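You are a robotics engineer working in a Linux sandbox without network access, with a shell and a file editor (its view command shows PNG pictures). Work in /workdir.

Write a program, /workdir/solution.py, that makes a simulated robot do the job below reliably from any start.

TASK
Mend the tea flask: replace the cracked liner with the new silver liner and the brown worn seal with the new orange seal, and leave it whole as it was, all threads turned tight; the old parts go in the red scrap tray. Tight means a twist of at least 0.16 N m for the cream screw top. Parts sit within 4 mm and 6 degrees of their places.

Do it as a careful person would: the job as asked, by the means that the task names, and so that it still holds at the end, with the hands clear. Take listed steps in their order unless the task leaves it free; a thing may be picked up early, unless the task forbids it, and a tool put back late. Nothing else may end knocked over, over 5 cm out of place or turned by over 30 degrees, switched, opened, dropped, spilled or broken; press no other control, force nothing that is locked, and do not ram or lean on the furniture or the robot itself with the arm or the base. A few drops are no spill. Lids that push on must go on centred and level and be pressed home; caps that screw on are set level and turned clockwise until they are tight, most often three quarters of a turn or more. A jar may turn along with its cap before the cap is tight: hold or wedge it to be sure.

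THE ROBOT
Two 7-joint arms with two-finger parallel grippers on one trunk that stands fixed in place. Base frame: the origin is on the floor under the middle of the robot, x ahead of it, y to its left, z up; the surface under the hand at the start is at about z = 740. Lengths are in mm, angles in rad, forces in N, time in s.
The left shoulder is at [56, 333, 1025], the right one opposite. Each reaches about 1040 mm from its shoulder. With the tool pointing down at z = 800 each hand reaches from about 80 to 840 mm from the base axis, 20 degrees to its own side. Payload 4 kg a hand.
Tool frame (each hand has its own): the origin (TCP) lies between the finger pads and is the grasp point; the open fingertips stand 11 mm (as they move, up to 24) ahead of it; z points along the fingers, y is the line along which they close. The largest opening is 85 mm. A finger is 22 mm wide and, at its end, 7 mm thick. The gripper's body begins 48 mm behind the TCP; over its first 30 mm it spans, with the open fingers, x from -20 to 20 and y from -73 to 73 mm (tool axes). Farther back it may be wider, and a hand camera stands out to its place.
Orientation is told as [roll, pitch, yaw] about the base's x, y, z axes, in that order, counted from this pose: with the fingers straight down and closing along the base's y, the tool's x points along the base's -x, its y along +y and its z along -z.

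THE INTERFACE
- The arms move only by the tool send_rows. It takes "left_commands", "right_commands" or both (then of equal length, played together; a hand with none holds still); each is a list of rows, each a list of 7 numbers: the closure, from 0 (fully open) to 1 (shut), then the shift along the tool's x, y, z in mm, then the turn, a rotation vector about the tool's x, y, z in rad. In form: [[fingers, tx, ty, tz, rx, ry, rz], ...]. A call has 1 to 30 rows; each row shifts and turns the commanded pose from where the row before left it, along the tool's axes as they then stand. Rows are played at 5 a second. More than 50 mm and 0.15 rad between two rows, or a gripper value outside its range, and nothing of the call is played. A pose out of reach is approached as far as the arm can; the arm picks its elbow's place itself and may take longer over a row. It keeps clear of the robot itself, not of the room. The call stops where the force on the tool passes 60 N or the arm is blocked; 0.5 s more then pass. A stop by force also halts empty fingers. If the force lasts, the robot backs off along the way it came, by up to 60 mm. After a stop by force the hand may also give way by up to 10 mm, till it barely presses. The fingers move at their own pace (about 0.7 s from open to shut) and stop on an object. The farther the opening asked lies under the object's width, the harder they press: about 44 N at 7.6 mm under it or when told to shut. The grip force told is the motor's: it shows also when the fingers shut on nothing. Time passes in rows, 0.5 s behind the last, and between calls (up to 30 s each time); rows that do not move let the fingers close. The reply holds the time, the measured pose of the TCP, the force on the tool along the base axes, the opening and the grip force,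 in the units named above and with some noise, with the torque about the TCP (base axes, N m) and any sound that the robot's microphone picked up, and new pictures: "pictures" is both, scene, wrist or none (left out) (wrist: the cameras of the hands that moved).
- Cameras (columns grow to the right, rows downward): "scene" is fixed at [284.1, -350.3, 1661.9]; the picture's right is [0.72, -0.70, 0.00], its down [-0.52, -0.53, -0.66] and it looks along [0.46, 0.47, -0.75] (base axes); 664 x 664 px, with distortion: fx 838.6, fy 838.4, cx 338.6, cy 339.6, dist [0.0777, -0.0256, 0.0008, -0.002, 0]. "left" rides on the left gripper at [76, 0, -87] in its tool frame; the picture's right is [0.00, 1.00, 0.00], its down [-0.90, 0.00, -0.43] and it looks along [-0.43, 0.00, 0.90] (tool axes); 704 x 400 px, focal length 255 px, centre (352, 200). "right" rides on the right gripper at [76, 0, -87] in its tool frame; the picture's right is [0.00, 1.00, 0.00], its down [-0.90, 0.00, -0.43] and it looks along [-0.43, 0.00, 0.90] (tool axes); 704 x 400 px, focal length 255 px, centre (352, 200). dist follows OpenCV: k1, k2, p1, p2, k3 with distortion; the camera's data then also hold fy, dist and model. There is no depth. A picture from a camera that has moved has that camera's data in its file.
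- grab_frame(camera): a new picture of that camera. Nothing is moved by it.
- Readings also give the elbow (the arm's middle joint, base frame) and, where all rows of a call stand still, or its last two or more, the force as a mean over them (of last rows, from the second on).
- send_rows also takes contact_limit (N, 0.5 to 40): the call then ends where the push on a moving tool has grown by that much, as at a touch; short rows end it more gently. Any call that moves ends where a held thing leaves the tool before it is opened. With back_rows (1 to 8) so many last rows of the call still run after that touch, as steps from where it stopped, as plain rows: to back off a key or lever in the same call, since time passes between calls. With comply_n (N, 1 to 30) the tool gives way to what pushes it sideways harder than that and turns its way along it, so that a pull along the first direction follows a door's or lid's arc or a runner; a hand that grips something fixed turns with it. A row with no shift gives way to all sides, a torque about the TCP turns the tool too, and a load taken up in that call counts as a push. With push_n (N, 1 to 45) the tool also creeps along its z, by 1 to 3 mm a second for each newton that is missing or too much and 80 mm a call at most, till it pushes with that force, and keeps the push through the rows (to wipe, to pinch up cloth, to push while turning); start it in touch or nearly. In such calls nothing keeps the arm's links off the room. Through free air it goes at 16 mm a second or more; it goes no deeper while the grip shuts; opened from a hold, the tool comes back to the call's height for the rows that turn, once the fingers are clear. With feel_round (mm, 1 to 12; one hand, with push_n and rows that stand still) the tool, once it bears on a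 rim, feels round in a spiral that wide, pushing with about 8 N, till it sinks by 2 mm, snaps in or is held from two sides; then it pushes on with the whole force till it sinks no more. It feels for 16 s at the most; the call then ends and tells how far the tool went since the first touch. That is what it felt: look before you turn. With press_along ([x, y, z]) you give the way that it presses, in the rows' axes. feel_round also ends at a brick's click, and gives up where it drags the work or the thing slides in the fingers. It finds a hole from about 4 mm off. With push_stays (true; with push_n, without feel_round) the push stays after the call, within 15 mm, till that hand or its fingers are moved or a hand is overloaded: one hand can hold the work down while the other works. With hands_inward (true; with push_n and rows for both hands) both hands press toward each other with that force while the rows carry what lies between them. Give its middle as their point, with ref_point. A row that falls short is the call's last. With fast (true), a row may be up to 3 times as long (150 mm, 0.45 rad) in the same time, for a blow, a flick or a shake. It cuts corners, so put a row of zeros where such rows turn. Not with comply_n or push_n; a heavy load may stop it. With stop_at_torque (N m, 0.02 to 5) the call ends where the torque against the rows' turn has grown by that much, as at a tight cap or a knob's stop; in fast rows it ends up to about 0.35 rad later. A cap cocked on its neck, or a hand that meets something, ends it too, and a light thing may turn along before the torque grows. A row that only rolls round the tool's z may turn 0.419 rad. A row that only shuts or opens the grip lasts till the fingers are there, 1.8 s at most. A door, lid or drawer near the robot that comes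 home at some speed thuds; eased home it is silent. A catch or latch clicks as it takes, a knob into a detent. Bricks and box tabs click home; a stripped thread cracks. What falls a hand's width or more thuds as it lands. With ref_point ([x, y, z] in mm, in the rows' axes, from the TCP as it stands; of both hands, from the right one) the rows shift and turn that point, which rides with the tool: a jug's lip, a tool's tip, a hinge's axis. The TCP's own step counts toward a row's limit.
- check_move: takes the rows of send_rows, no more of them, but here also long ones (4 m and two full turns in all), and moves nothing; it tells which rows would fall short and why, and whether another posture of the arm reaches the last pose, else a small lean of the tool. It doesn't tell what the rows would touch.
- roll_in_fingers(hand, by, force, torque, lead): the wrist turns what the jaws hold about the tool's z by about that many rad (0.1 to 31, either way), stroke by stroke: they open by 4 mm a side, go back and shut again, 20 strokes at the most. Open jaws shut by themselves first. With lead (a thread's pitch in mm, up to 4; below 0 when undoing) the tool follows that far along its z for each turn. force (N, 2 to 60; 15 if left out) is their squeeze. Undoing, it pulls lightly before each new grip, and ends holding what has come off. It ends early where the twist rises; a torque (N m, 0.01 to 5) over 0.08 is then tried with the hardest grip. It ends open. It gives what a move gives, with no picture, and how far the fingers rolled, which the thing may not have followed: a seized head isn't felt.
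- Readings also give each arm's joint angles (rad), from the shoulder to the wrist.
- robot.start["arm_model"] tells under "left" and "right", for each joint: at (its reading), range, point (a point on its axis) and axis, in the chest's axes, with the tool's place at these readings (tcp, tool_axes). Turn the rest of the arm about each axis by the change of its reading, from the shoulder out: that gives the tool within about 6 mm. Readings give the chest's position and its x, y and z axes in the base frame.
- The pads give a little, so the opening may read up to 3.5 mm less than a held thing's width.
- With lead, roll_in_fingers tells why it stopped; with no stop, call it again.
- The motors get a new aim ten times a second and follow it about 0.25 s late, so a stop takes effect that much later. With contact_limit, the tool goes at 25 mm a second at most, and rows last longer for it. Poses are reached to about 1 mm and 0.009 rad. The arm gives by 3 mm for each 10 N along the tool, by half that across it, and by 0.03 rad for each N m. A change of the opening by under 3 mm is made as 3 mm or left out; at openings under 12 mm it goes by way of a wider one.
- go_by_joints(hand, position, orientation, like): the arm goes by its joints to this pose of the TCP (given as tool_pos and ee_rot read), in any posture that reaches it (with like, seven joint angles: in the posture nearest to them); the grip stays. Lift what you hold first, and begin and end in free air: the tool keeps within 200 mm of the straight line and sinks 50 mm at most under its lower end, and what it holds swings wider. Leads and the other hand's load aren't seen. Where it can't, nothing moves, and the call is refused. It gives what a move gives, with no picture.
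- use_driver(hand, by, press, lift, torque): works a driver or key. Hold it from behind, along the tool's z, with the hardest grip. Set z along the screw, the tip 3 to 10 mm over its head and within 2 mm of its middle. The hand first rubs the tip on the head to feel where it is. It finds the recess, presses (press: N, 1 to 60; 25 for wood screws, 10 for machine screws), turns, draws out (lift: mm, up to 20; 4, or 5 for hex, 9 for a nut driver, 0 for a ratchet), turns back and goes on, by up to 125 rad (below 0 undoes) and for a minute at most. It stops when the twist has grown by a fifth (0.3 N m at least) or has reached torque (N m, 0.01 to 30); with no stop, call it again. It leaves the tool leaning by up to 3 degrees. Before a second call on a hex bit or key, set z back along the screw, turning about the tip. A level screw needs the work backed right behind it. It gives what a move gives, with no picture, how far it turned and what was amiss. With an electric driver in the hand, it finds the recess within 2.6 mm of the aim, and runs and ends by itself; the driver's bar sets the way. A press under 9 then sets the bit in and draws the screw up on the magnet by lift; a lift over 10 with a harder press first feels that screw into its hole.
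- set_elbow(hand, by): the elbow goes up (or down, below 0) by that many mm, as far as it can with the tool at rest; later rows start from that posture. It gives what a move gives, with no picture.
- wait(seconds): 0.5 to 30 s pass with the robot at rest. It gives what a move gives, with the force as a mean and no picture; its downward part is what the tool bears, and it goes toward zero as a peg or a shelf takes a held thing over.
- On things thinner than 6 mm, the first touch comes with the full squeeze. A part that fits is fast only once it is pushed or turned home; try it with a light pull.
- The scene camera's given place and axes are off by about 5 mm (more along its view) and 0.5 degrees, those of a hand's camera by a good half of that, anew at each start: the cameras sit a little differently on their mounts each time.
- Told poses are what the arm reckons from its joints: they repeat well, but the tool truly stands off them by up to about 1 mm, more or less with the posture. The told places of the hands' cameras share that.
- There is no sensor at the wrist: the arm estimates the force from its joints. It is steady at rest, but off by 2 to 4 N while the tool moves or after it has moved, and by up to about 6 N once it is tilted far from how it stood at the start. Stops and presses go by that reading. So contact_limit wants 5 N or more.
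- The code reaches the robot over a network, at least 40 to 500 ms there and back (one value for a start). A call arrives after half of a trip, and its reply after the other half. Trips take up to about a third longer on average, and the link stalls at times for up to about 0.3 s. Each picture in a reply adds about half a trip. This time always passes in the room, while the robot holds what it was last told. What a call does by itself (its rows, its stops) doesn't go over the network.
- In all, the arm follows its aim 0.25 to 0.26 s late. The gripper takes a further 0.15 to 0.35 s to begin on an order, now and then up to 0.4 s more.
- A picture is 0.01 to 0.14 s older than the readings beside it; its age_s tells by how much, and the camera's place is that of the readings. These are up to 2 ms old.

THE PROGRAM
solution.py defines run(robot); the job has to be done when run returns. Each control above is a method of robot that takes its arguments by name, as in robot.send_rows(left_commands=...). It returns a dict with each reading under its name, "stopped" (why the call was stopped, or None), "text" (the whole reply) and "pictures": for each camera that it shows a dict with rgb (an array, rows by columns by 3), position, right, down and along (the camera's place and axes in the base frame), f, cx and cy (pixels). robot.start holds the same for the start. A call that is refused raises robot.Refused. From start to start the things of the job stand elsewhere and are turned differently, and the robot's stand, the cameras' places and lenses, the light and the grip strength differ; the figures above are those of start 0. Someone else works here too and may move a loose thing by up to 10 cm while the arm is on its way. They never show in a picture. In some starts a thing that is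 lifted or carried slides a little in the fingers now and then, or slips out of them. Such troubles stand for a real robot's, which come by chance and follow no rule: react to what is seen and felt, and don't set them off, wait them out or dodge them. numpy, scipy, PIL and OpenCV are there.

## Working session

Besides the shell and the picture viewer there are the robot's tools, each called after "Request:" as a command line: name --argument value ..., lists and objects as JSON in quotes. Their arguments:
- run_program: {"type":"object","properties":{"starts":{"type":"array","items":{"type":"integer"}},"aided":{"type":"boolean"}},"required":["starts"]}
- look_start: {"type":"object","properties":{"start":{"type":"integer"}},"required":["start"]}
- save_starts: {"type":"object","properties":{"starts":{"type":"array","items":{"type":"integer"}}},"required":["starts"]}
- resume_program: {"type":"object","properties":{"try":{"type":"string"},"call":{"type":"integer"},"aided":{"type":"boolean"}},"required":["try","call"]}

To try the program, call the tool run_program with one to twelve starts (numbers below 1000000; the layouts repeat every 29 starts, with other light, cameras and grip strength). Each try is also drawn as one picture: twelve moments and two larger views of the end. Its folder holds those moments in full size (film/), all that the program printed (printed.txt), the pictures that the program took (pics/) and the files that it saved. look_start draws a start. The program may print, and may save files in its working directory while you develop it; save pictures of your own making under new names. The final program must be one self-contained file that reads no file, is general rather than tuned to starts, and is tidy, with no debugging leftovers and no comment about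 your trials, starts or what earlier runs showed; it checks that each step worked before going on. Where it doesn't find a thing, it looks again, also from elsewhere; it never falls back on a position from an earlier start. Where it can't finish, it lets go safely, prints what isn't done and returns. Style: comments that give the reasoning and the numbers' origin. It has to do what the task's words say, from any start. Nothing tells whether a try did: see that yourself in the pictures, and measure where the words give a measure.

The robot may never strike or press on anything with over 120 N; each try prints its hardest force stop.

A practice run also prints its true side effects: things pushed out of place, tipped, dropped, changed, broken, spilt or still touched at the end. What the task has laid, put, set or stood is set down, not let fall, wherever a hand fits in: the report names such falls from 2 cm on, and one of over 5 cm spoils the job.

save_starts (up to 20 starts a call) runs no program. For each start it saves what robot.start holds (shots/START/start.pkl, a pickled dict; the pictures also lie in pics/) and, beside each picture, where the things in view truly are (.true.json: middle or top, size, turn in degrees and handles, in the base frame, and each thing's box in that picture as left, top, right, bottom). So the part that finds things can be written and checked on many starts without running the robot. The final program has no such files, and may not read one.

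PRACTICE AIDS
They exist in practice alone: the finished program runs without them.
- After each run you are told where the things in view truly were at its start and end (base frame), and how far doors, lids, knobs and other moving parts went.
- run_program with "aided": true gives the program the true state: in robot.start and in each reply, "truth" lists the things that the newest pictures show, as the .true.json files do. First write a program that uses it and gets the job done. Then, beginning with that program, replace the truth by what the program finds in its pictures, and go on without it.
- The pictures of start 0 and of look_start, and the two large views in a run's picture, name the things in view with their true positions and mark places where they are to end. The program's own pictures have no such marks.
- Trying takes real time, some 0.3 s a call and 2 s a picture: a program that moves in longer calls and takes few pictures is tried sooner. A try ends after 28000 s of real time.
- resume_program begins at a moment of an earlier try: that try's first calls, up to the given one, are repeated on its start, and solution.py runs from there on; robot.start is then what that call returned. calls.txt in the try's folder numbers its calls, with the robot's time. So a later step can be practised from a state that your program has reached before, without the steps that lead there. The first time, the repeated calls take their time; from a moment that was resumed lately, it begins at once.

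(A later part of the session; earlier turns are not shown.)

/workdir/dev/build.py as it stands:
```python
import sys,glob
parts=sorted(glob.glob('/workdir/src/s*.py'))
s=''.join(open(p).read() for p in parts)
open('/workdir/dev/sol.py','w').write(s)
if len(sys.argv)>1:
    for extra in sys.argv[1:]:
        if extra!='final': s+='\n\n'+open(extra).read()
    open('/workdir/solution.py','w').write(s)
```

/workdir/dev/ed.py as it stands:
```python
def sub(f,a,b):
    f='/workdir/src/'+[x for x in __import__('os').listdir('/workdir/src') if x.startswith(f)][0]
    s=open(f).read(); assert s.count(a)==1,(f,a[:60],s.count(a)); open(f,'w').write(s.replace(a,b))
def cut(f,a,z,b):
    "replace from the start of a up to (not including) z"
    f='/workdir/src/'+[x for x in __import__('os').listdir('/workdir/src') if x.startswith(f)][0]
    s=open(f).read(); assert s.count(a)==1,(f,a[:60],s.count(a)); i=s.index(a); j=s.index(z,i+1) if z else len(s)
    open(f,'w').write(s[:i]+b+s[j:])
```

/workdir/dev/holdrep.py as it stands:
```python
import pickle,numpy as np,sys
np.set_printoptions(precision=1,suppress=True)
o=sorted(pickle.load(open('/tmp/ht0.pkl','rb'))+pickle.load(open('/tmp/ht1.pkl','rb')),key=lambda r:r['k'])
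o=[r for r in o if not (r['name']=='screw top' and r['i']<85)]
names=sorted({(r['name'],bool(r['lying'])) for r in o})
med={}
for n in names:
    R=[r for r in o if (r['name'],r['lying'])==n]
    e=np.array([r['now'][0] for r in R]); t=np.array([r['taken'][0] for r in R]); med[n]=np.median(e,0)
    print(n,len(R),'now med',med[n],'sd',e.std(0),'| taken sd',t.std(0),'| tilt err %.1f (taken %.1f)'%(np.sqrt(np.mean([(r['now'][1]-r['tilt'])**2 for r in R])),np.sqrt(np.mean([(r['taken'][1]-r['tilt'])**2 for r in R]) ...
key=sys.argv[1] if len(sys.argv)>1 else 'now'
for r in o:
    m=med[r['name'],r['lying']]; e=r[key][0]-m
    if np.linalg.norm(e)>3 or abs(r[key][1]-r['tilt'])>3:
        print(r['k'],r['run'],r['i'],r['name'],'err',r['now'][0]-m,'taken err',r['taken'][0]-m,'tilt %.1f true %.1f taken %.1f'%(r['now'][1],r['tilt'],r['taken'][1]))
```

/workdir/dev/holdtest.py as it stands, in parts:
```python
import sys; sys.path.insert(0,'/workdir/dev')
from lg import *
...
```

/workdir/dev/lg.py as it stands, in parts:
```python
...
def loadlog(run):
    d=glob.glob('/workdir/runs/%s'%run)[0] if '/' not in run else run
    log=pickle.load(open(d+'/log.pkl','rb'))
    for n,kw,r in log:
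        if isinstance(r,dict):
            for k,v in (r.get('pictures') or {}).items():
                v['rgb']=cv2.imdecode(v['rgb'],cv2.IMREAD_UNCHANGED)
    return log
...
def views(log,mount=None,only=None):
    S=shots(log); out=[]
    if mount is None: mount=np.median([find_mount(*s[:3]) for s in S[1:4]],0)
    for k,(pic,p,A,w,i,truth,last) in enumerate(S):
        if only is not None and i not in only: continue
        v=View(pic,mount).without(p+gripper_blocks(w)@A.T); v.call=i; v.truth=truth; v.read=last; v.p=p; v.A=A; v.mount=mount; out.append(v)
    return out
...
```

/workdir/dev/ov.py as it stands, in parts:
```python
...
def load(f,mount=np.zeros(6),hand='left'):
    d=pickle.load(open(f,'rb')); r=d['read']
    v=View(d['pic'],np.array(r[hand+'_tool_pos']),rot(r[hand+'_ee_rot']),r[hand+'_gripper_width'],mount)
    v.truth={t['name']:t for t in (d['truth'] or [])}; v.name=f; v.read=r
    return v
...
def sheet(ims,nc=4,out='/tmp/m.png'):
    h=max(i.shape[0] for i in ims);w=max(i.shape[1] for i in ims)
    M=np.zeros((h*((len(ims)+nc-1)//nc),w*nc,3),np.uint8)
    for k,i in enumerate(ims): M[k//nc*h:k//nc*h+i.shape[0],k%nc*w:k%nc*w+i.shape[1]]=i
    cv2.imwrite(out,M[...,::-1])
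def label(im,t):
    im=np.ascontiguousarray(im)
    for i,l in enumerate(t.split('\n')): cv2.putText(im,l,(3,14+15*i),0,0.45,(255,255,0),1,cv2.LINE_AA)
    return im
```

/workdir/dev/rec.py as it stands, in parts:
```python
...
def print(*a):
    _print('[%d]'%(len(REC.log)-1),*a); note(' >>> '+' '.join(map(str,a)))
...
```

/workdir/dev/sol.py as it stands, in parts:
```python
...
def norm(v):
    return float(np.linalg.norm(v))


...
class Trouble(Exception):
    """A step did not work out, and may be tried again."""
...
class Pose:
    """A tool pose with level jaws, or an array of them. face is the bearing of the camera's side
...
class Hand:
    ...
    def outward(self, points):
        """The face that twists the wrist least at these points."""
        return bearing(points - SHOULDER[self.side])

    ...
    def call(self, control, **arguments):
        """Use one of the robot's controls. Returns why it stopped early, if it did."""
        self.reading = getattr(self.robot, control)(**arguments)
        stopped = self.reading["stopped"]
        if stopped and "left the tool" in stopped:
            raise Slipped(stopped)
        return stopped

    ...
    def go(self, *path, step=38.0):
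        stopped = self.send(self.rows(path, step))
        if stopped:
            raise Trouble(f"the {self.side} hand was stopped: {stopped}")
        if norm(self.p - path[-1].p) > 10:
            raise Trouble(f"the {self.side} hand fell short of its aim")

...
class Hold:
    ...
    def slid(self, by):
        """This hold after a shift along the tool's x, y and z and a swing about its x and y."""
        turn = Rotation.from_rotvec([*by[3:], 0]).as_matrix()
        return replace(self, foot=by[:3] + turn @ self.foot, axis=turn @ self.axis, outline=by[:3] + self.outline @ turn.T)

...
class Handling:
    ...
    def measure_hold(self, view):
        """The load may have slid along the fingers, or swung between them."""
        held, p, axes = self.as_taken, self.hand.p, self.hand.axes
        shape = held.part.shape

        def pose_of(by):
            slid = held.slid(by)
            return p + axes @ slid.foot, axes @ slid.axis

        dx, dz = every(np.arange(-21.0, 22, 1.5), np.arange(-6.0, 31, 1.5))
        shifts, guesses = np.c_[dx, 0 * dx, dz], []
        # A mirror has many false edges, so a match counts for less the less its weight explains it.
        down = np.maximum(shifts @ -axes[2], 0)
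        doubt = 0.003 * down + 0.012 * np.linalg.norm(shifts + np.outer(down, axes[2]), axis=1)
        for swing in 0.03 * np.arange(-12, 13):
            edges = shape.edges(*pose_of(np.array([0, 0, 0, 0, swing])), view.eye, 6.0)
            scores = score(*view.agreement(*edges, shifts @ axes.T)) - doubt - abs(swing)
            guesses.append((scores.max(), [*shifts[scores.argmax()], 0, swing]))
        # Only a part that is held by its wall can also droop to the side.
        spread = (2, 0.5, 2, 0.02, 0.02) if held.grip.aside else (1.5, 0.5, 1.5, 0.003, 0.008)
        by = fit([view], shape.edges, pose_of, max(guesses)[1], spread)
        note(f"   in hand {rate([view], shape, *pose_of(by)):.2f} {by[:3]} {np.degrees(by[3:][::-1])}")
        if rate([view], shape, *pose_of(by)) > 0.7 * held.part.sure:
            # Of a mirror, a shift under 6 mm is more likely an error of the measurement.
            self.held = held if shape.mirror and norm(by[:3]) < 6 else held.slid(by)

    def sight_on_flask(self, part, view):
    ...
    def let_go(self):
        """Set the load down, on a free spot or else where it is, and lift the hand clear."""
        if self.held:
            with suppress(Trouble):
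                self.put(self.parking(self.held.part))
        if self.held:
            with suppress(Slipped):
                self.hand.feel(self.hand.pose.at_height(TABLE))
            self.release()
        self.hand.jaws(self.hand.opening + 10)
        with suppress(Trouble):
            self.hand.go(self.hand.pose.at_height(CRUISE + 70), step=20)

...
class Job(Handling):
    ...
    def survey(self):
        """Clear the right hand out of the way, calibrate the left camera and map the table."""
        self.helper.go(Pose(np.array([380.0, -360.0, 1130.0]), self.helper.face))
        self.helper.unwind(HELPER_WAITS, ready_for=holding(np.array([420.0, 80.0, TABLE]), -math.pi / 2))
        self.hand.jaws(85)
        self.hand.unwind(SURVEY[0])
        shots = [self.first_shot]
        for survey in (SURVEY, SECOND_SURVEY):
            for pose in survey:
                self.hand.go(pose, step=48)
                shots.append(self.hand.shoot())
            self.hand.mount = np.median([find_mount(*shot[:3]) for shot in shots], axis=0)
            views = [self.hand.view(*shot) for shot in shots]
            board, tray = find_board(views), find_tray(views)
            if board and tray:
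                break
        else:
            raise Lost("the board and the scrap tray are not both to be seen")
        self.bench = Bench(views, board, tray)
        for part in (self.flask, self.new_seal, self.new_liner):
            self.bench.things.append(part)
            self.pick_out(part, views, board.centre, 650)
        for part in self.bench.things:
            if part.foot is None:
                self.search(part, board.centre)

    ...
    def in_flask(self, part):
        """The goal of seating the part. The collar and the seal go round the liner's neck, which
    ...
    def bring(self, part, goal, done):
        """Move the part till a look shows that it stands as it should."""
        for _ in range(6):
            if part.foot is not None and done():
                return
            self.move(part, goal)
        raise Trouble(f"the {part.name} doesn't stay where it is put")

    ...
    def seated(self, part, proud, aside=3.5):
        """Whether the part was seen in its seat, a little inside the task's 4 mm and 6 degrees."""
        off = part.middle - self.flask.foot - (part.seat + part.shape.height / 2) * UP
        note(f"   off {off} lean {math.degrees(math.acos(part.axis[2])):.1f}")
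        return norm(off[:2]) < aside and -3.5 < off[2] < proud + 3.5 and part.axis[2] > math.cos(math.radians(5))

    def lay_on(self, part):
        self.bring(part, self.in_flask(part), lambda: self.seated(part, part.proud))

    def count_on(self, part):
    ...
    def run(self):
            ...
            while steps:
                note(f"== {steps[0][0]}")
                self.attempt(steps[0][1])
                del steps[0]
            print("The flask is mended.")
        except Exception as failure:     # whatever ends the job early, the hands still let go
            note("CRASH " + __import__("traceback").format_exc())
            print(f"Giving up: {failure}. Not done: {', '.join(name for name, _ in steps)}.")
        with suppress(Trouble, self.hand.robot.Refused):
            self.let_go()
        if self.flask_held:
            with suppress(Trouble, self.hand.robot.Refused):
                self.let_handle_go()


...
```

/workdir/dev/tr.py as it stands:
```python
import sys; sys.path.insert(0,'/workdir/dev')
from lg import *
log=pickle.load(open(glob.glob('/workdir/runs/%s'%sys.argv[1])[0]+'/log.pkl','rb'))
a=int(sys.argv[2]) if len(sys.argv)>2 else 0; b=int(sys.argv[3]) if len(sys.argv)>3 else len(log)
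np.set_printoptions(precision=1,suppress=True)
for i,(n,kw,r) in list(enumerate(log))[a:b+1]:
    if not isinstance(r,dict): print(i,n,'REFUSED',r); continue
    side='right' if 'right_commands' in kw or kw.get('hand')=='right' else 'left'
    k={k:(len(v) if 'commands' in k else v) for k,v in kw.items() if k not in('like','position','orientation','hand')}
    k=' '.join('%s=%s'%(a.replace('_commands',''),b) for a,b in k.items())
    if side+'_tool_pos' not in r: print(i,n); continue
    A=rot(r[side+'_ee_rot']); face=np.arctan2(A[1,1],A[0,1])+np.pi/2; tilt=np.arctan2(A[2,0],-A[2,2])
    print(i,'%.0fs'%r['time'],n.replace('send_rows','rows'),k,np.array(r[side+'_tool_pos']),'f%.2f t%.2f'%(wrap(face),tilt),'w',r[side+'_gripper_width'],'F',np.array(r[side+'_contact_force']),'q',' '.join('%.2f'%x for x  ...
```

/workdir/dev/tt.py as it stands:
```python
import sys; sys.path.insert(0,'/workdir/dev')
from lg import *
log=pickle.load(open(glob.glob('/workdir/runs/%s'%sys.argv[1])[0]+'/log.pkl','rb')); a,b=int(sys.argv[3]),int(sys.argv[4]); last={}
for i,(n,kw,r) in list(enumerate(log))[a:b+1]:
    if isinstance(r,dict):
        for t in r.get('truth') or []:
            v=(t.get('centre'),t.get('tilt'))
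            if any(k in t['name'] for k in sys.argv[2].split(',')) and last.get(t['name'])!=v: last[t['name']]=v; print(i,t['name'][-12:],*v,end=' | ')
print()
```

```bash
cd /workdir; python3 - <<'E'
import sys; sys.path.insert(0,'/workdir/dev')
from ed import *
sub('s5','''            # Of a mirror, a shift under 6 mm is more likely an error of the measurement.
            self.held = held if shape.mirror and norm(by[:3]) < 6 else held.slid(by)
''','''            # A mirror is measured to 4 mm only, now as before, so a small shift is split.
            self.held = held.slid(by / 2 if shape.mirror and norm(by[:3]) < 6 else by)
''')
sub('s6','''        self.bring(part, self.in_flask(part), lambda: self.seated(part, part.proud))
''','''        # The body keeps a liner within 3.2 mm of its axis, however far off the mirror seems.
        self.bring(part, self.in_flask(part), lambda: self.seated(part, part.proud, 8 if part.shape.mirror else 3.5))
''')
E
python3 dev/build.py; (python3 dev/holdtest.py 0 0 "new liner" "cracked liner" & python3 dev/holdtest.py 1 0 "new liner" "cracked liner"; wait); python3 dev/holdrep.py | cut -c1-170 | head -40; python3 dev/tr.py 038_start38 0 6 | cut -c1-260; cat runs/038_start38/notes.txt | head
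```

```text
('cracked liner', False) 60 now med [ 0.7 -0.  -1.4] sd [0.8 0.6 0.6] | taken sd [0.7 0.6 0.8] | tilt err 0.4 (taken 0.4)
('new liner', False) 85 now med [-0.6 -0.  -0.3] sd [1.1 0.6 0.7] | taken sd [1.4 0.6 0.9] | tilt err 0.5 (taken 0.5)
('new liner', True) 4 now med [ 0.2 -0.1  0.1] sd [0.2 0.4 1.4] | taken sd [0.4 0.4 0.2] | tilt err 0.2 (taken 0.1)
131 034_start13 108 cracked liner err [-2.5 -1.4  1.5] taken err [-2.4 -1.3  1. ] tilt 3.8 true 4.0 taken 3.9
132 034_start13 122 new liner err [-2.5  1.8  1.4] taken err [-3.   1.6 -0.8] tilt 0.7 true 0.0 taken 0.1
184 /034_start3 17 new liner err [ 0.2 -0.5  3. ] taken err [ 0.8 -0.2  0.2] tilt 90.0 true 90.0 taken 89.9
0 0s start  [ 416.   470.  1133.9] f3.14 t-0.01 w 85.1 F [0. 0. 0.] q 0.17 0.17 0.68 1.42 -0.11 1.58 -2.64 
1 3s rows right=13 [ 379.3 -304.6 1142.9] f-3.14 t-0.00 w 85.1 F [1.4 1.3 0.4] q 0.31 0.01 0.24 1.54 -0.00 1.59 3.07 
2 4s rows left=1 [ 415.9  470.  1133.9] f3.14 t-0.01 w 85.1 F [-0.6 -1.   1.3] q 0.17 0.17 0.68 1.42 -0.11 1.58 -2.64 
3 6s rows left=5 [ 416.1  469.6 1059.2] f3.14 t-0.00 w 85.1 F [ 0.  -0.3  0.8] q 0.17 0.19 0.67 1.64 -0.12 1.35 -2.62 
4 6s rows right=3 [ 379.3 -304.6 1142.9] f-3.14 t-0.00 w 85.1 F [1.3 1.4 0.5] q 0.31 0.01 0.24 1.54 -0.00 1.59 3.07 
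5 7s rows left=1 [ 416.   469.6 1059.5] f3.14 t-0.01 w 85.1 F [ 0.1 -0.3  0.8] q 0.17 0.19 0.67 1.64 -0.12 1.35 -2.62 
6 8s rows left=2 [ 415.7  469.6 1060.2] f3.14 t-0.00 w 85.1 F [-0.2 -0.7 -0.3] q 0.16 0.20 0.67 1.63 -0.13 1.36 -2.61 
[0 0s]== find the things
[1 3s]   !! right hand out of reach, approached as far as the arm can: row 11 (row 11: joint 7 at its end (1 is at the shoulder); short by 22.0 mm and 0.0 rad)
[1 3s] >>> Trying again: the right hand fell short of its aim
[4 6s]   !! right hand out of reach, approached as far as the arm can: row 1 (row 1: joint 7 at its end (1 is at the shoulder); short by 28.0 mm and 0.0 rad)
[4 6s] >>> Trying again: the right hand fell short of its aim
[7 9s]   !! right hand out of reach, approached as far as the arm can: row 1 (row 1: joint 7 at its end (1 is at the shoulder); short by 28.0 mm and 0.0 rad)
[7 9s] >>> Trying again: the right hand fell short of its aim
[10 11s]   !! right hand out of reach, approached as far as the arm can: row 1 (row 1: joint 7 at its end (1 is at the shoulder); short by 29.0 mm and 0.0 rad)
[10 11s] >>> Trying again: the right hand fell short of its aim
[13 14s]   !! right hand out of reach, approached as far as the arm can: row 1 (row 1: joint 7 at its end (1 is at the shoulder); short by 28.0 mm and 0.0 rad)
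```

Request:
save_starts --starts '[38,41,42,43,44,45,46,47,48,49,50,51,52,53,54,55,56,57,58,59]'

```text
shots/38: start.pkl, pics/000_scene.true.json, pics/000_right.true.json, pics/000_left.true.json
shots/41: start.pkl, pics/000_scene.true.json, pics/000_right.true.json, pics/000_left.true.json
shots/42: start.pkl, pics/000_scene.true.json, pics/000_right.true.json, pics/000_left.true.json
shots/43: start.pkl, pics/000_scene.true.json, pics/000_right.true.json, pics/000_left.true.json
shots/44: start.pkl, pics/000_scene.true.json, pics/000_right.true.json, pics/000_left.true.json
shots/45: start.pkl, pics/000_scene.true.json, pics/000_right.true.json, pics/000_left.true.json
shots/46: start.pkl, pics/000_scene.true.json, pics/000_right.true.json, pics/000_left.true.json
shots/47: start.pkl, pics/000_scene.true.json, pics/000_right.true.json, pics/000_left.true.json
shots/48: start.pkl, pics/000_scene.true.json, pics/000_right.true.json, pics/000_left.true.json
shots/49: start.pkl, pics/000_scene.true.json, pics/000_right.true.json, pics/000_left.true.json
shots/50: start.pkl, pics/000_scene.true.json, pics/000_right.true.json, pics/000_left.true.json
shots/51: start.pkl, pics/000_scene.true.json, pics/000_right.true.json, pics/000_left.true.json
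shots/52: start.pkl, pics/000_scene.true.json, pics/000_right.true.json, pics/000_left.true.json
shots/53: start.pkl, pics/000_scene.true.json, pics/000_right.true.json, pics/000_left.true.json
shots/54: start.pkl, pics/000_scene.true.json, pics/000_right.true.json, pics/000_left.true.json
shots/55: start.pkl, pics/000_scene.true.json, pics/000_right.true.json, pics/000_left.true.json
shots/56: start.pkl, pics/000_scene.true.json, pics/000_right.true.json, pics/000_left.true.json
shots/57: start.pkl, pics/000_scene.true.json, pics/000_right.true.json, pics/000_left.true.json
shots/58: start.pkl, pics/000_scene.true.json, pics/000_right.true.json, pics/000_left.true.json
shots/59: start.pkl, pics/000_scene.true.json, pics/000_right.true.json, pics/000_left.true.json
```

```bash
cd /workdir; python3 - <<'E'
import pickle,glob,numpy as np
np.set_printoptions(precision=2,suppress=True,linewidth=200)
rows=[]
for d in sorted(glob.glob('shots/*'),key=lambda d:int(d.split('/')[1])):
    s=pickle.load(open(d+'/start.pkl','rb'))
    rows.append([int(d.split('/')[1]),*s['left_tool_pos'],s['left_ee_rot'][2],*s['right_tool_pos'],s['right_ee_rot'][2],s['right_joint angles'][6],s['left_joint angles'][6],*s['chest position'],*np.array(s['chest axes'])[0]] if 'chest position' in s else [])
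    if not rows[-1]: print(s.keys()); break
r=np.array(rows); print(len(r)); print(r.min(0)); print(r.max(0))
for k in (9,38,12,41,13,42): print(r[r[:,0]==k][:,:11])
E
```

```text
49
[   0.    298.7   108.9  1095.5    -0.    341.9  -235.   1094.6    -0.      2.27   -3.01   -0.2    -0.3  1024.7     1.      0.      0.  ]
[  59.    475.6   585.9  1221.9     0.    459.6    83.3  1224.4     0.      2.6     2.95    0.2     0.2  1025.1     1.      0.      0.  ]
[[   9.    360.7   541.7  1118.2     0.    452.5    83.3  1095.2     0.      2.34   -2.46]]
[[  38.    416.    470.   1133.9    -0.    372.8    50.   1222.9     0.      2.27   -2.64]]
[[  12.    359.9   286.3  1153.9     0.    362.3  -102.3  1156.5     0.      2.5     2.94]]
[[  41.    316.9   202.6  1215.      0.    440.6  -131.1  1117.6     0.      2.49    2.66]]
[[  13.    335.7   426.4  1175.3    -0.    375.5    13.8  1224.4     0.      2.32   -2.79]]
[[  42.    346.9   418.   1202.7     0.    373.9    40.9  1094.8     0.      2.29   -2.84]]
```

```bash
cd /workdir; python3 - <<'E'
import sys; sys.path.insert(0,'/workdir/dev')
from ed import *
sub('s3','''        self.reading = getattr(self.robot, control)(**arguments)
''','''        try:
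            self.reading = getattr(self.robot, control)(**arguments)
        except self.robot.Refused as refusal:
            raise Trouble(f"{control} was refused: {refusal}") from refusal
''')
sub('s6','''        self.helper.go(Pose(np.array([380.0, -360.0, 1130.0]), self.helper.face))
''','''        aside = np.array([380.0, -360.0, 1130.0])
        # The hand swings round with the arm, as its wrist starts near the end of its range.
        self.helper.go(Pose(aside, self.helper.face + self.helper.outward(aside) - self.helper.outward(self.helper.p)))
''')
sub('s6','''        with suppress(Trouble, self.hand.robot.Refused):
            self.let_go()
        if self.flask_held:
            with suppress(Trouble, self.hand.robot.Refused):
''','''        with suppress(Trouble):
            self.let_go()
        if self.flask_held:
            with suppress(Trouble):
''')
E
python3 dev/build.py dev/rec.py; cat dev/slides.py
```

```text
import re,sys,glob
for f in sorted(sum([glob.glob('/workdir/runs/%s*/notes.txt'%a) for a in sys.argv[1:]],[])):
    name='';n=0;run=f.split('/')[-2];last=None;lack=0
    for l in open(f):
        m=re.match(r'\[\d+ \d+s\]\s+([a-z ]+) \d\.\d\d at',l)
        if m and m.group(1)!='flask' : name=m.group(1)
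        if '== ' in l: name=l.split('== ')[1].strip()
        m=re.search(r'in hand (\S+) \[(.*?)\] \[(.*?)\]',l)
        if m:
            d=[float(x) for x in m.group(2).split()];a=[float(x) for x in m.group(3).split()]
            if max(map(abs,d))>3.5 or max(map(abs,a))>2.5 or float(m.group(1))<0.28: print(run,name,l.strip())
        if 'LACKED' in l: lack+=1
        if '>>>' in l and 'mended' not in l or '!!' in l and 'left the tool' not in l or 'felt' in l or 'TRAY' in l or 'CLINGS' in l or 'Error' in l: print(run,l.strip()[:170])
        last=l
    print(run,'lacked',lack,'end',last.strip()[:40])
```

Request:
run_program --starts '[38,41,42,43,44,45,46,47,48,49,50,51]' --aided true

```text
start 38: the program ran to its end; ended at 608 s after 262 calls; force stops 0; side effects: none; picture: runs/040_start38/film.png
truly, at the start (base frame, mm): teal tea flask middle [593.0, 406.0, 811.0], turned -125.0 degrees; new silver liner middle [396.0, 596.0, 778.0], turned -88.0 degrees; new orange seal middle [631.0, 597.0, 756.0], turned -102.0 degrees; teal flask cup middle [607.0, 426.0, 947.0], turned -125.0 degrees; cream screw top middle [607.0, 426.0, 903.0], turned -125.0 degrees; scrap top [671.0, 193.0, 753.0], turned 78.0 degrees
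truly, at the end (base frame, mm): teal tea flask middle [594.0, 406.0, 811.0], turned -126.0 degrees; teal flask cup middle [609.0, 425.0, 947.0], turned -125.0 degrees; cream screw top middle [608.0, 425.0, 903.0], turned 54.0 degrees; cracked liner middle [625.0, 220.0, 833.0], turned -62.0 degrees; brown worn seal middle [714.0, 200.0, 760.0], turned -75.0 degrees; scrap top [672.0, 193.0, 753.0], turned 78.0 degrees; grey painted board middle [668.0, 302.0, 744.0], turned -88.0 degrees; red scrap tray middle [672.0, 193.0, 764.0], turned 78.0 degrees; flask leaflet middle [893.0, 592.0, 873.0], turned -88.0 degrees
[19] Trying again: the left hand fell short of its aim
[260] The flask is mended.

start 41: the program ran to its end; ended at 568 s after 257 calls; force stops 0; side effects: none; picture: runs/040_start41/film.png
truly, at the start (base frame, mm): teal tea flask middle [599.0, 173.0, 811.0], turned -98.0 degrees; new silver liner middle [717.0, 461.0, 829.0], turned -176.0 degrees; new orange seal middle [612.0, 357.0, 756.0], turned 46.0 degrees; teal flask cup middle [602.0, 197.0, 947.0], turned -98.0 degrees; cream screw top middle [602.0, 197.0, 903.0], turned -98.0 degrees; scrap top [660.0, -186.0, 753.0], turned -90.0 degrees; red scrap tray middle [660.0, -186.0, 764.0], turned -90.0 degrees
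truly, at the end (base frame, mm): teal tea flask middle [592.0, 217.0, 811.0], turned 117.0 degrees; teal flask cup middle [602.0, 195.0, 947.0], turned -98.0 degrees; cream screw top middle [603.0, 196.0, 903.0], turned -63.0 degrees; cracked liner middle [606.0, -169.0, 833.0], turned -98.0 degrees; brown worn seal middle [698.0, -167.0, 760.0], turned -91.0 degrees; scrap top [662.0, -187.0, 753.0], turned -90.0 degrees; grey painted board middle [658.0, 119.0, 744.0], turned -90.0 degrees; flask leaflet middle [893.0, 401.0, 873.0], turned -90.0 degrees; red scrap tray middle [662.0, -187.0, 764.0], turned -90.0 degrees
[255] The flask is mended.

start 42: the program ran to its end; ended at 616 s after 261 calls; force stops 0; side effects: none; picture: runs/040_start42/film.png
truly, at the start (base frame, mm): teal tea flask middle [723.0, 390.0, 811.0], turned -54.0 degrees; new silver liner middle [772.0, 611.0, 829.0], turned -140.0 degrees; new orange seal middle [589.0, 490.0, 756.0], turned -36.0 degrees; teal flask cup middle [708.0, 409.0, 947.0], turned -54.0 degrees; cream screw top middle [708.0, 409.0, 903.0], turned -54.0 degrees; scrap top [640.0, -51.0, 753.0], turned -97.0 degrees; red scrap tray middle [640.0, -51.0, 764.0], turned -97.0 degrees
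truly, at the end (base frame, mm): teal tea flask middle [723.0, 389.0, 811.0], turned -55.0 degrees; teal flask cup middle [710.0, 408.0, 947.0], turned -50.0 degrees; cream screw top middle [709.0, 409.0, 903.0], turned 124.0 degrees; cracked liner middle [588.0, -32.0, 833.0], turned -83.0 degrees; brown worn seal middle [666.0, -58.0, 760.0], turned -169.0 degrees; scrap top [641.0, -52.0, 753.0], turned -97.0 degrees; flask leaflet middle [942.0, 503.0, 873.0], turned -97.0 degrees; grey painted board middle [675.0, 252.0, 744.0], turned -97.0 degrees
[259] The flask is mended.

start 43: the program ran to its end; ended at 553 s after 266 calls; force stops 0; side effects: none; picture: runs/040_start43/film.png
truly, at the start (base frame, mm): teal tea flask middle [670.0, 77.0, 811.0], turned -103.0 degrees; new silver liner middle [765.0, 330.0, 829.0], turned 2.0 degrees; new orange seal middle [659.0, 432.0, 756.0], turned -47.0 degrees; teal flask cup middle [675.0, 101.0, 947.0], turned -103.0 degrees; cream screw top middle [675.0, 101.0, 903.0], turned -103.0 degrees; scrap top [752.0, -144.0, 753.0], turned -88.0 degrees
truly, at the end (base frame, mm): teal tea flask middle [670.0, 78.0, 811.0], turned -105.0 degrees; teal flask cup middle [678.0, 101.0, 947.0], turned -103.0 degrees; cream screw top middle [677.0, 101.0, 903.0], turned 75.0 degrees; cracked liner middle [701.0, -128.0, 833.0], turned -95.0 degrees; brown worn seal middle [792.0, -126.0, 760.0], turned -73.0 degrees; scrap top [753.0, -145.0, 753.0], turned -88.0 degrees; grey painted board middle [744.0, 160.0, 744.0], turned -88.0 degrees; red scrap tray middle [753.0, -145.0, 764.0], turned -88.0 degrees
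[264] The flask is mended.

start 44: the program ran to its end; ended at 583 s after 262 calls; force stops 0; side effects: none; picture: runs/040_start44/film.png
truly, at the start (base frame, mm): teal tea flask middle [653.0, 339.0, 811.0], turned -66.0 degrees; new silver liner middle [729.0, 569.0, 829.0], turned 176.0 degrees; new orange seal middle [629.0, 548.0, 756.0], turned 34.0 degrees; teal flask cup middle [643.0, 361.0, 947.0], turned -66.0 degrees; cream screw top middle [643.0, 361.0, 903.0], turned -66.0 degrees; scrap top [609.0, -98.0, 753.0], turned -95.0 degrees; red scrap tray middle [609.0, -98.0, 764.0], turned -95.0 degrees
truly, at the end (base frame, mm): teal tea flask middle [653.0, 339.0, 811.0], turned -67.0 degrees; teal flask cup middle [644.0, 361.0, 947.0], turned -78.0 degrees; cream screw top middle [643.0, 361.0, 903.0], turned 111.0 degrees; cracked liner middle [557.0, -76.0, 833.0], turned -92.0 degrees; brown worn seal middle [647.0, -86.0, 760.0], turned -170.0 degrees; scrap top [610.0, -98.0, 753.0], turned -95.0 degrees; grey painted board middle [638.0, 206.0, 744.0], turned -95.0 degrees; flask leaflet middle [899.0, 463.0, 873.0], turned -95.0 degrees; red scrap tray middle [610.0, -98.0, 764.0], turned -95.0 degrees
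[260] The flask is mended.

start 45: the program ran to its end; ended at 660 s after 335 calls; force stops 0; side effects: none; picture: runs/040_start45/film.png
truly, at the start (base frame, mm): teal tea flask middle [708.0, 126.0, 811.0], turned -96.0 degrees; new silver liner middle [640.0, 293.0, 829.0], turned 72.0 degrees; new orange seal middle [738.0, 273.0, 756.0], turned -63.0 degrees; teal flask cup middle [710.0, 150.0, 947.0], turned -96.0 degrees; cream screw top middle [710.0, 150.0, 903.0], turned -96.0 degrees; scrap top [705.0, -104.0, 753.0], turned -90.0 degrees; red scrap tray middle [705.0, -104.0, 764.0], turned -90.0 degrees
truly, at the end (base frame, mm): teal tea flask middle [708.0, 127.0, 811.0], turned -97.0 degrees; teal flask cup middle [712.0, 150.0, 947.0], turned -95.0 degrees; cream screw top middle [711.0, 151.0, 903.0], turned 84.0 degrees; cracked liner middle [651.0, -87.0, 833.0], turned -97.0 degrees; brown worn seal middle [740.0, -84.0, 760.0], turned 138.0 degrees; scrap top [705.0, -104.0, 753.0], turned -90.0 degrees; grey painted board middle [705.0, 201.0, 744.0], turned -90.0 degrees; red scrap tray middle [705.0, -104.0, 764.0], turned -90.0 degrees
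[142] Trying again: the worn seal doesn't stay where it is put
[333] The flask is mended.

start 46: the program ran to its end; ended at 532 s after 239 calls; force stops 0; side effects: none; picture: runs/040_start46/film.png
truly, at the start (base frame, mm): teal tea flask middle [683.0, 232.0, 811.0], turned -91.0 degrees; new silver liner middle [605.0, 419.0, 829.0], turned -79.0 degrees; new orange seal middle [729.0, 422.0, 756.0], turned 25.0 degrees; teal flask cup middle [683.0, 256.0, 947.0], turned -91.0 degrees; cream screw top middle [683.0, 256.0, 903.0], turned -91.0 degrees; scrap top [646.0, -91.0, 753.0], turned -91.0 degrees
truly, at the end (base frame, mm): teal tea flask middle [682.0, 232.0, 811.0], turned -90.0 degrees; teal flask cup middle [683.0, 256.0, 947.0], turned -87.0 degrees; cream screw top middle [682.0, 256.0, 903.0], turned 89.0 degrees; cracked liner middle [591.0, -106.0, 833.0], turned -94.0 degrees; brown worn seal middle [655.0, -73.0, 760.0], turned -137.0 degrees; scrap top [647.0, -92.0, 753.0], turned -91.0 degrees; grey painted board middle [649.0, 213.0, 744.0], turned -91.0 degrees; flask leaflet middle [888.0, 491.0, 873.0], turned -91.0 degrees
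[237] The flask is mended.

start 47: the program ran to its end; ended at 569 s after 252 calls; force stops 0; side effects: none; picture: runs/040_start47/film.png
truly, at the start (base frame, mm): teal tea flask middle [613.0, 306.0, 811.0], turned -48.0 degrees; new silver liner middle [716.0, 576.0, 829.0], turned -6.0 degrees; new orange seal middle [604.0, 608.0, 756.0], turned -164.0 degrees; teal flask cup middle [597.0, 324.0, 947.0], turned -48.0 degrees; cream screw top middle [597.0, 324.0, 903.0], turned -48.0 degrees; scrap top [677.0, -89.0, 753.0], turned -89.0 degrees
truly, at the end (base frame, mm): teal tea flask middle [612.0, 307.0, 811.0], turned -47.0 degrees; teal flask cup middle [597.0, 324.0, 947.0], turned -48.0 degrees; cream screw top middle [596.0, 324.0, 903.0], turned 136.0 degrees; cracked liner middle [688.0, -77.0, 833.0], turned -86.0 degrees; brown worn seal middle [627.0, -117.0, 760.0], turned -176.0 degrees; scrap top [677.0, -90.0, 753.0], turned -89.0 degrees; grey painted board middle [674.0, 216.0, 744.0], turned -89.0 degrees; flask leaflet middle [908.0, 498.0, 873.0], turned -89.0 degrees
[158] Trying again: stopped in row 7 (left hand): the held thing left the tool; the commanded pose is now the measured one
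[250] The flask is mended.

start 48: the program ran to its end; ended at 560 s after 267 calls; force stops 0; side effects: none; picture: runs/040_start48/film.png
truly, at the start (base frame, mm): teal tea flask middle [688.0, 123.0, 811.0], turned -109.0 degrees; new silver liner middle [688.0, 292.0, 829.0], turned 40.0 degrees; new orange seal middle [546.0, 501.0, 756.0], turned -167.0 degrees; teal flask cup middle [695.0, 146.0, 947.0], turned -109.0 degrees; cream screw top middle [695.0, 146.0, 903.0], turned -109.0 degrees; scrap top [693.0, -80.0, 753.0], turned -87.0 degrees
truly, at the end (base frame, mm): teal tea flask middle [689.0, 124.0, 811.0], turned -110.0 degrees; teal flask cup middle [698.0, 147.0, 947.0], turned -109.0 degrees; cream screw top middle [697.0, 147.0, 903.0], turned 69.0 degrees; cracked liner middle [641.0, -63.0, 833.0], turned -93.0 degrees; brown worn seal middle [732.0, -79.0, 760.0], turned -60.0 degrees; scrap top [694.0, -81.0, 753.0], turned -87.0 degrees; grey painted board middle [678.0, 224.0, 744.0], turned -87.0 degrees; red scrap tray middle [694.0, -81.0, 764.0], turned -87.0 degrees
[265] The flask is mended.

start 49: the program ran to its end; ended at 530 s after 240 calls; force stops 0; side effects: none; picture: runs/040_start49/film.png
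truly, at the start (base frame, mm): teal tea flask middle [683.0, 247.0, 811.0], turned -53.0 degrees; new silver liner middle [639.0, 512.0, 829.0], turned -62.0 degrees; new orange seal middle [647.0, 383.0, 756.0], turned -100.0 degrees; teal flask cup middle [669.0, 266.0, 947.0], turned -53.0 degrees; cream screw top middle [669.0, 266.0, 903.0], turned -53.0 degrees; scrap top [655.0, -85.0, 753.0], turned -90.0 degrees; red scrap tray middle [655.0, -85.0, 764.0], turned -90.0 degrees
truly, at the end (base frame, mm): teal tea flask middle [682.0, 246.0, 811.0], turned -55.0 degrees; teal flask cup middle [667.0, 266.0, 947.0], turned -54.0 degrees; cream screw top middle [668.0, 266.0, 903.0], turned 123.0 degrees; cracked liner middle [603.0, -105.0, 833.0], turned -91.0 degrees; brown worn seal middle [655.0, -69.0, 760.0], turned -136.0 degrees; scrap top [655.0, -85.0, 753.0], turned -90.0 degrees; grey painted board middle [655.0, 220.0, 744.0], turned -90.0 degrees; flask leaflet middle [891.0, 500.0, 873.0], turned -90.0 degrees
[238] The flask is mended.

start 50: the program ran to its end; ended at 657 s after 256 calls; force stops 0; side effects: none; picture: runs/040_start50/film.png
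truly, at the start (base frame, mm): teal tea flask middle [575.0, 36.0, 811.0], turned -106.0 degrees; new silver liner middle [705.0, 423.0, 829.0], turned -55.0 degrees; new orange seal middle [664.0, 260.0, 756.0], turned -93.0 degrees; teal flask cup middle [581.0, 59.0, 947.0], turned -106.0 degrees; cream screw top middle [581.0, 59.0, 903.0], turned -106.0 degrees; scrap top [627.0, -219.0, 753.0], turned -91.0 degrees; red scrap tray middle [627.0, -219.0, 764.0], turned -91.0 degrees
truly, at the end (base frame, mm): teal tea flask middle [575.0, 35.0, 811.0], turned -107.0 degrees; teal flask cup middle [583.0, 58.0, 947.0], turned -106.0 degrees; cream screw top middle [582.0, 59.0, 903.0], turned 72.0 degrees; cracked liner middle [572.0, -200.0, 833.0], turned -95.0 degrees; brown worn seal middle [663.0, -204.0, 760.0], turned -70.0 degrees; scrap top [628.0, -220.0, 753.0], turned -91.0 degrees; grey painted board middle [635.0, 86.0, 744.0], turned -91.0 degrees; red scrap tray middle [628.0, -220.0, 764.0], turned -91.0 degrees
[254] The flask is mended.

start 51: the program ran to its end; ended at 752 s after 342 calls; force stops 0; side effects: none; picture: runs/040_start51/film.png
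truly, at the start (base frame, mm): teal tea flask middle [689.0, 274.0, 811.0], turned -68.0 degrees; new silver liner middle [783.0, 483.0, 829.0], turned 150.0 degrees; new orange seal middle [609.0, 462.0, 756.0], turned 117.0 degrees; teal flask cup middle [680.0, 297.0, 947.0], turned -68.0 degrees; cream screw top middle [680.0, 297.0, 903.0], turned -68.0 degrees; scrap top [746.0, -95.0, 753.0], turned -89.0 degrees
truly, at the end (base frame, mm): teal tea flask middle [690.0, 275.0, 811.0], turned -68.0 degrees; teal flask cup middle [682.0, 298.0, 947.0], turned -69.0 degrees; cream screw top middle [680.0, 297.0, 903.0], turned 112.0 degrees; cracked liner middle [696.0, -78.0, 833.0], turned -95.0 degrees; brown worn seal middle [785.0, -75.0, 760.0], turned -41.0 degrees; scrap top [746.0, -95.0, 753.0], turned -89.0 degrees; grey painted board middle [741.0, 210.0, 744.0], turned -89.0 degrees; flask leaflet middle [972.0, 494.0, 873.0], turned -89.0 degrees
[241] Trying again: the new seal doesn't come to rest
[340] The flask is mended.
```

```bash
cd /workdir; python3 dev/slides.py 040 | cut -c1-190; grep -n "flask\|==" runs/040_start41/notes.txt | head -20
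```

```text
040_start38 [19 93s]   !! left hand out of reach, approached as far as the arm can: row 2 (row 2: joint 4 at its end (1 is at the shoulder); short by 27.0 mm and 0.07 rad)
040_start38 [19 93s] >>> Trying again: the left hand fell short of its aim
040_start38 new liner [22 99s]   in hand 0.42 [-0.5 -0.7 -1. ] [ 2.7 -0. ]
040_start38 lacked 0 end [260 605s] >>> The flask is mended.
040_start41 screw top [58 182s]   in hand 0.48 [-1.  -0.3  3.6] [-0.3 -0. ]
040_start41 lacked 0 end [255 566s] >>> The flask is mended.
040_start42 lacked 0 end [259 613s] >>> The flask is mended.
040_start43 [81 206s]   CLINGS
040_start43 lacked 0 end [264 551s] >>> The flask is mended.
040_start44 lacked 0 end [260 580s] >>> The flask is mended.
040_start45 [82 214s]   CLINGS
040_start45 [94 228s]   CLINGS
040_start45 [106 243s]   CLINGS
040_start45 [118 257s]   CLINGS
040_start45 [130 272s]   CLINGS
040_start45 [142 286s]   CLINGS
040_start45 [142 286s] >>> Trying again: the worn seal doesn't stay where it is put
040_start45 [157 310s]   !! heard: thud
040_start45 lacked 0 end [333 658s] >>> The flask is mended.
040_start46 lacked 0 end [237 530s] >>> The flask is mended.
040_start47 cracked liner [105 264s]   in hand 0.79 [ 0.8 -0.3 -0.9] [3.2 0.1]
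040_start47 [158 360s] >>> Trying again: stopped in row 7 (left hand): the held thing left the tool; the commanded pose is now the measured one
040_start47 lacked 0 end [250 567s] >>> The flask is mended.
040_start48 [82 210s]   CLINGS
040_start48 lacked 0 end [265 558s] >>> The flask is mended.
040_start49 lacked 0 end [238 527s] >>> The flask is mended.
040_start50 lacked 0 end [254 652s] >>> The flask is mended.
040_start51 new liner [139 338s]   in hand 0.38 [-2.9 -0.   3.7] [0.9 0.1]
040_start51 new liner [141 341s]   in hand 0.62 [-4.1  0.4  4.7] [1.9 0.2]
040_start51 new seal [197 445s]   in hand 0.65 [-2.2 -0.3 -4.3] [1.7 1.6]
040_start51 new seal [205 457s]   in hand 0.71 [-2.1 -0.2 -3.9] [0.9 1.8]
040_start51 new seal [211 467s]   in hand 0.76 [-2.2 -0.4 -6.4] [0.2 2.2]
040_start51 new seal [213 469s]   in hand 0.66 [-2.4 -0.2 -7.1] [1.9 1.5]
040_start51 new seal [219 478s]   in hand 0.76 [-1.7 -0.2 -6.5] [-0.7  2. ]
040_start51 new seal [221 481s]   in hand 0.69 [-2.1 -0.  -6.6] [0.9 1.7]
040_start51 new seal [227 490s]   in hand 0.72 [-2.8 -0.4 -6.5] [1.3 1.7]
040_start51 new seal [229 493s]   in hand 0.66 [-2.3 -0.1 -7.1] [0.7 1.7]
040_start51 new seal [235 502s]   in hand 0.74 [-2.6 -0.3 -6.1] [0.3 1.9]
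040_start51 new seal [237 504s]   in hand 0.70 [-2.2 -0.1 -6.5] [0.7 1.7]
040_start51 [241 512s] >>> Trying again: the new seal doesn't come to rest
040_start51 new seal [243 516s]   in hand 0.65 [-1.6 -0.1 -6.5] [0.4 1.9]
040_start51 lacked 0 end [340 749s] >>> The flask is mended.
1:[0 0s]== find the things
2:[9 27s]   flask 0.68 at [599.5 196.9 749.2] [ 0. -0.  1.]
5:[9 27s]== find room to work
7:[9 27s]== stand the new liner up
8:[9 27s]== take the cup off
9:[11 38s]   flask 0.66 at [600.9 197.2 748.7] [ 0. -0.  1.]
16:[24 58s]== get hold of the flask
17:[26 64s]   flask 0.51 at [602.8 198.1 749. ] [-0. -0.  1.]
22:[40 86s]   flask 0.50 at [439.7  74.2 739.8] [-0. -0.  1.]
23:[45 98s]== take the screw top off
24:[47 102s]   flask 0.56 at [437.9  73.7 739.8] [ 0. -0.  1.]
32:[64 191s]== scrap the worn seal
33:[67 197s]   flask 0.65 at [437.7  73.6 739.7] [ 0. -0.  1.]
44:[97 240s]== take the collar off
45:[100 246s]   flask 0.74 at [437.8  73.4 740. ] [ 0. -0.  1.]
52:[113 264s]== scrap the cracked liner
53:[116 269s]   flask 0.82 at [437.8  73.6 740.4] [ 0. -0.  1.]
60:[129 291s]== put the new liner in
66:[138 310s]   flask 0.77 at [438.1  73.4 740.1] [ 0. -0.  1.]
69:[147 326s]   flask 0.56 at [438.3  73.1 740.5] [-0.  0.  1.]
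```

```bash
cd /workdir; sed -n 1,24p runs/040_start41/notes.txt | cut -c1-120; tail -22 runs/040_start41/notes.txt | cut -c1-120; python3 dev/tt.py 040_start41 "teal tea flask" 0 260 2>&1 | awk 'NR%6==1' | cut -c1-120 | head -12
```

```text
[0 0s]== find the things
[9 27s]   flask 0.68 at [599.5 196.9 749.2] [ 0. -0.  1.]
[9 27s]   new seal 0.82 at [609.7 356.8 748.9] [-0. -0.  1.]
[9 27s]   new liner 0.43 at [716.4 459.8 748.8] [-0.  0.  1.]
[9 27s]== find room to work
[9 27s]   workplace [440.   73.3 740. ] -1.57
[9 27s]== stand the new liner up
[9 27s]== take the cup off
[11 38s]   flask 0.66 at [600.9 197.2 748.7] [ 0. -0.  1.]
[11 38s]   cup 0.75 at [600.9 196.8 923.2] [0. 0. 1.]
[14 44s]   width 57.5
[16 46s]   in hand 0.69 [ 0.4  0.1 -0.5] [0.1 0. ]
[18 50s]   in hand 0.84 [ 0.2  0.1 -0.5] [ 0.2 -0. ]
[21 55s]   landed True [ 0.2 -0.3 -0.3]
[24 58s]   cup 0.75 at [429.2 319.1 739.8] [ 0. -0.  1.]
[24 58s]== get hold of the flask
[26 64s]   flask 0.51 at [602.8 198.1 749. ] [-0. -0.  1.]
[29 70s]   width 66.0
[31 72s]   in hand 0.53 [ 0.4 -0.1  0.3] [ 0.1 -0. ]
[34 77s]   in hand 0.49 [0.  0.  0.1] [-0.1  0. ]
[37 83s]   landed True [-0.5  0.3 -0. ]
[40 86s]   flask 0.50 at [439.7  74.2 739.8] [-0. -0.  1.]
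[45 98s]== take the screw top off
[47 102s]   flask 0.56 at [437.9  73.7 739.8] [ 0. -0.  1.]
[218 497s]   off [-0.6  0.3  0.1] lean 0.3
[218 497s]== let the flask go
[221 504s]== stand the flask back
[225 514s]   flask 0.46 at [443.8  72.3 739.9] [0. 0. 1.]
[228 521s]   width 65.6
[230 522s]   in hand 0.41 [0.3 0.4 0.3] [-0.1  0.1]
[232 529s]   in hand 0.52 [ 0.5 -0.   0.3] [-0.1  0.1]
[235 534s]   landed True [ 0.8 -0.6  0.4]
[238 537s]   flask 0.53 at [602.4 197.1 748.8] [ 0. -0.  1.]
[238 537s]== put the cup on
[238 537s]   off [-173.1  121.9 -184. ] lean 0.1
[240 542s]   cup 0.75 at [429.1 319.1 739.8] [0. 0. 1.]
[243 548s]   width 57.5
[245 549s]   in hand 0.79 [ 0.1 -0.   0.5] [ 0.1 -0.1]
[247 553s]   in hand 0.74 [-0.1  0.3 -0.2] [-0.2 -0. ]
[247 553s]   flask 0.61 at [601.  195.6 748.9] [ 0. -0.  1.]
[249 556s]   in hand 0.70 [ 0.1 -0.2  0.5] [-0.1 -0. ]
[252 562s]   landed True [-0.   0.1 -0.5]
[255 566s]   flask 0.67 at [601.4 196.3 749. ] [-0. -0.  1.]
[255 566s]   cup 0.76 at [600.7 194.8 923. ] [0. 0. 1.]
[255 566s]   off [-0.5 -1.3 -1.1] lean 0.6
[255 566s] >>> The flask is mended.
0 al tea flask [599.0, 173.0, 811.0] 0 | 30 al tea flask [600.0, 173.0, 832.0] 0 | 32 al tea flask [599.0, 173.0, 831.0]
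```

View /workdir/runs/040_start41/film.png

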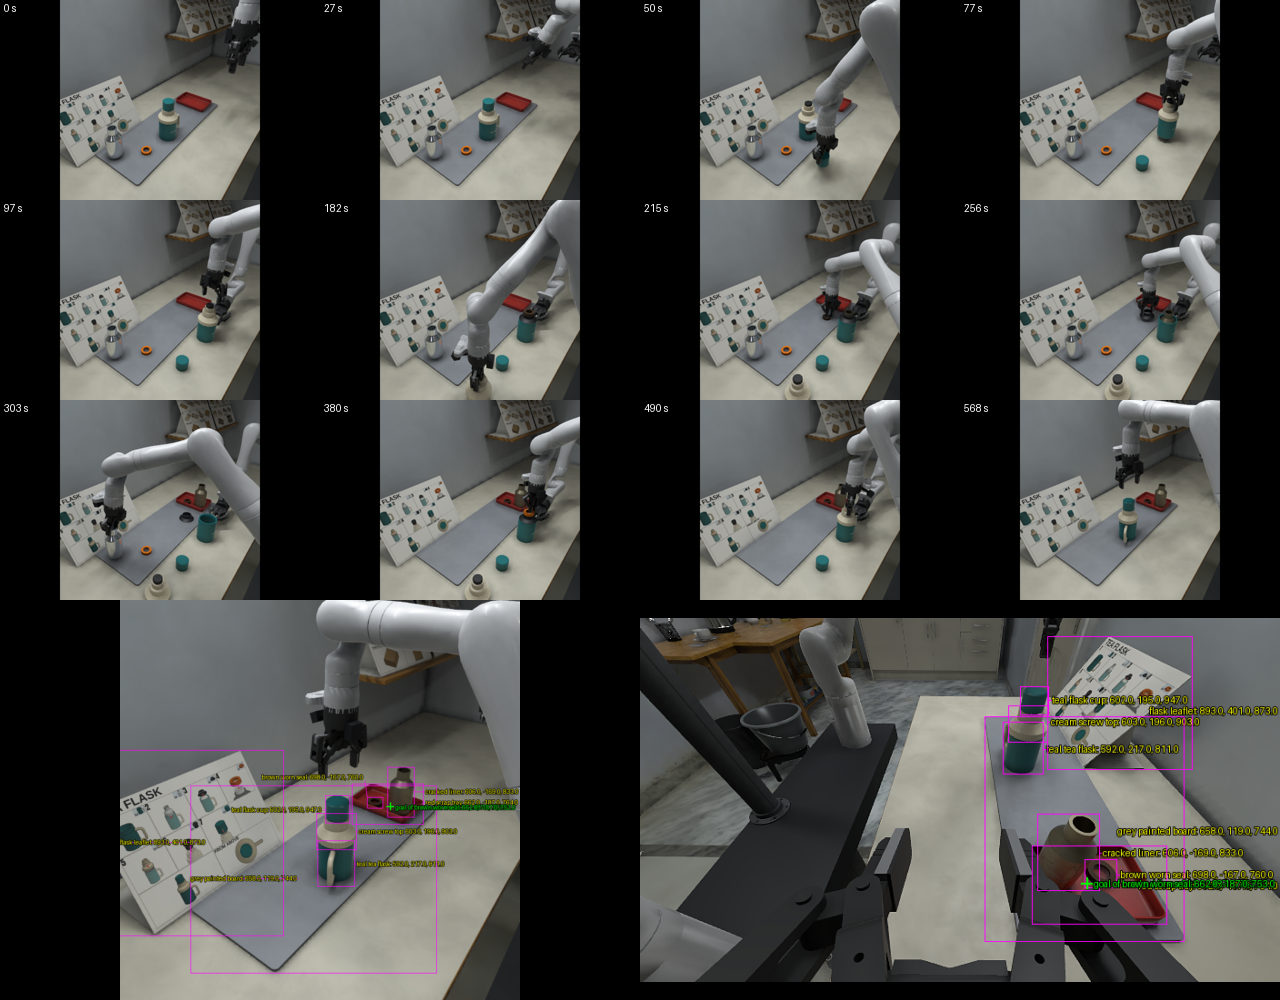

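```bash
cd /workdir; cat > /tmp/h.py <<'E'
import sys; sys.path.insert(0,'/workdir/dev')
from lg import *
log=loadlog('040_start41')
for i in (11,26,40,225,238,255):
    v=views(log,only=[i])[0]; t=v.truth['teal tea flask']; print(i,t['yaw'],t['centre'])
sheet([label(v.rgb.copy(),'call %d'%v.call) for v in views(log,only=[11,26,225,238])],2)
E
python3 /tmp/h.py; python3 dev/tr.py 040_start41 226 236 | cut -c1-100
```

```text
11 -98.0 [599.0, 173.0, 811.0]
26 -98.0 [599.0, 173.0, 811.0]
40 -90.0 [439.0, 49.0, 802.0]
225 -95.0 [443.0, 50.0, 802.0]
238 117.0 [592.0, 217.0, 811.0]
255 117.0 [592.0, 217.0, 811.0]
226 516s rows left=2 [444.1  72.6 975.5] f0.92 t0.00 w 85.3 F [ 0.7 -0.2  0.7] q 0.90 0.44 0.47 1.56
227 519s rows left=12 contact_limit=6.0 [444.5  72.4 919.8] f0.91 t0.00 w 85.3 F [ 0.1 -0.1  1. ] q 
228 521s rows left=1 [444.1  72.4 920.4] f0.91 t0.00 w 65.6 F [0. 1. 1.] q 0.89 0.50 0.44 1.66 -0.24
229 522s rows left=4 [444.7  72.9 940.3] f0.91 t0.00 w 65.6 F [ 0.6 -0.2 -4.1] q 0.89 0.48 0.45 1.62
230 grab_frame
231 529s rows left=25 [600.5 198.1 950.2] f-1.66 t0.01 w 65.6 F [-0.3  0.4 -2.8] q 0.16 0.67 -0.14 1
232 grab_frame
233 531s rows left=2 [600.5 197.9 949.7] f-1.67 t0.00 w 65.6 F [ 0.5 -0.1 -2.6] q 0.16 0.67 -0.14 1.
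234 533s rows left=9 contact_limit=6.0 [601.8 197.2 929.8] f-1.67 t0.00 w 65.6 F [ 1.6  0.2 -2. ] q 
235 534s rows left=8 contact_limit=6.0 [601.5 197.4 929.9] f-1.67 t0.00 w 65.6 F [ 2.5  0.1 -2.2] q 
236 536s rows left=1 [600.7 197.3 929.7] f-1.67 t0.00 w 85.3 F [ 2.1  0.5 -0.1] q 0.16 0.68 -0.14 1.
```

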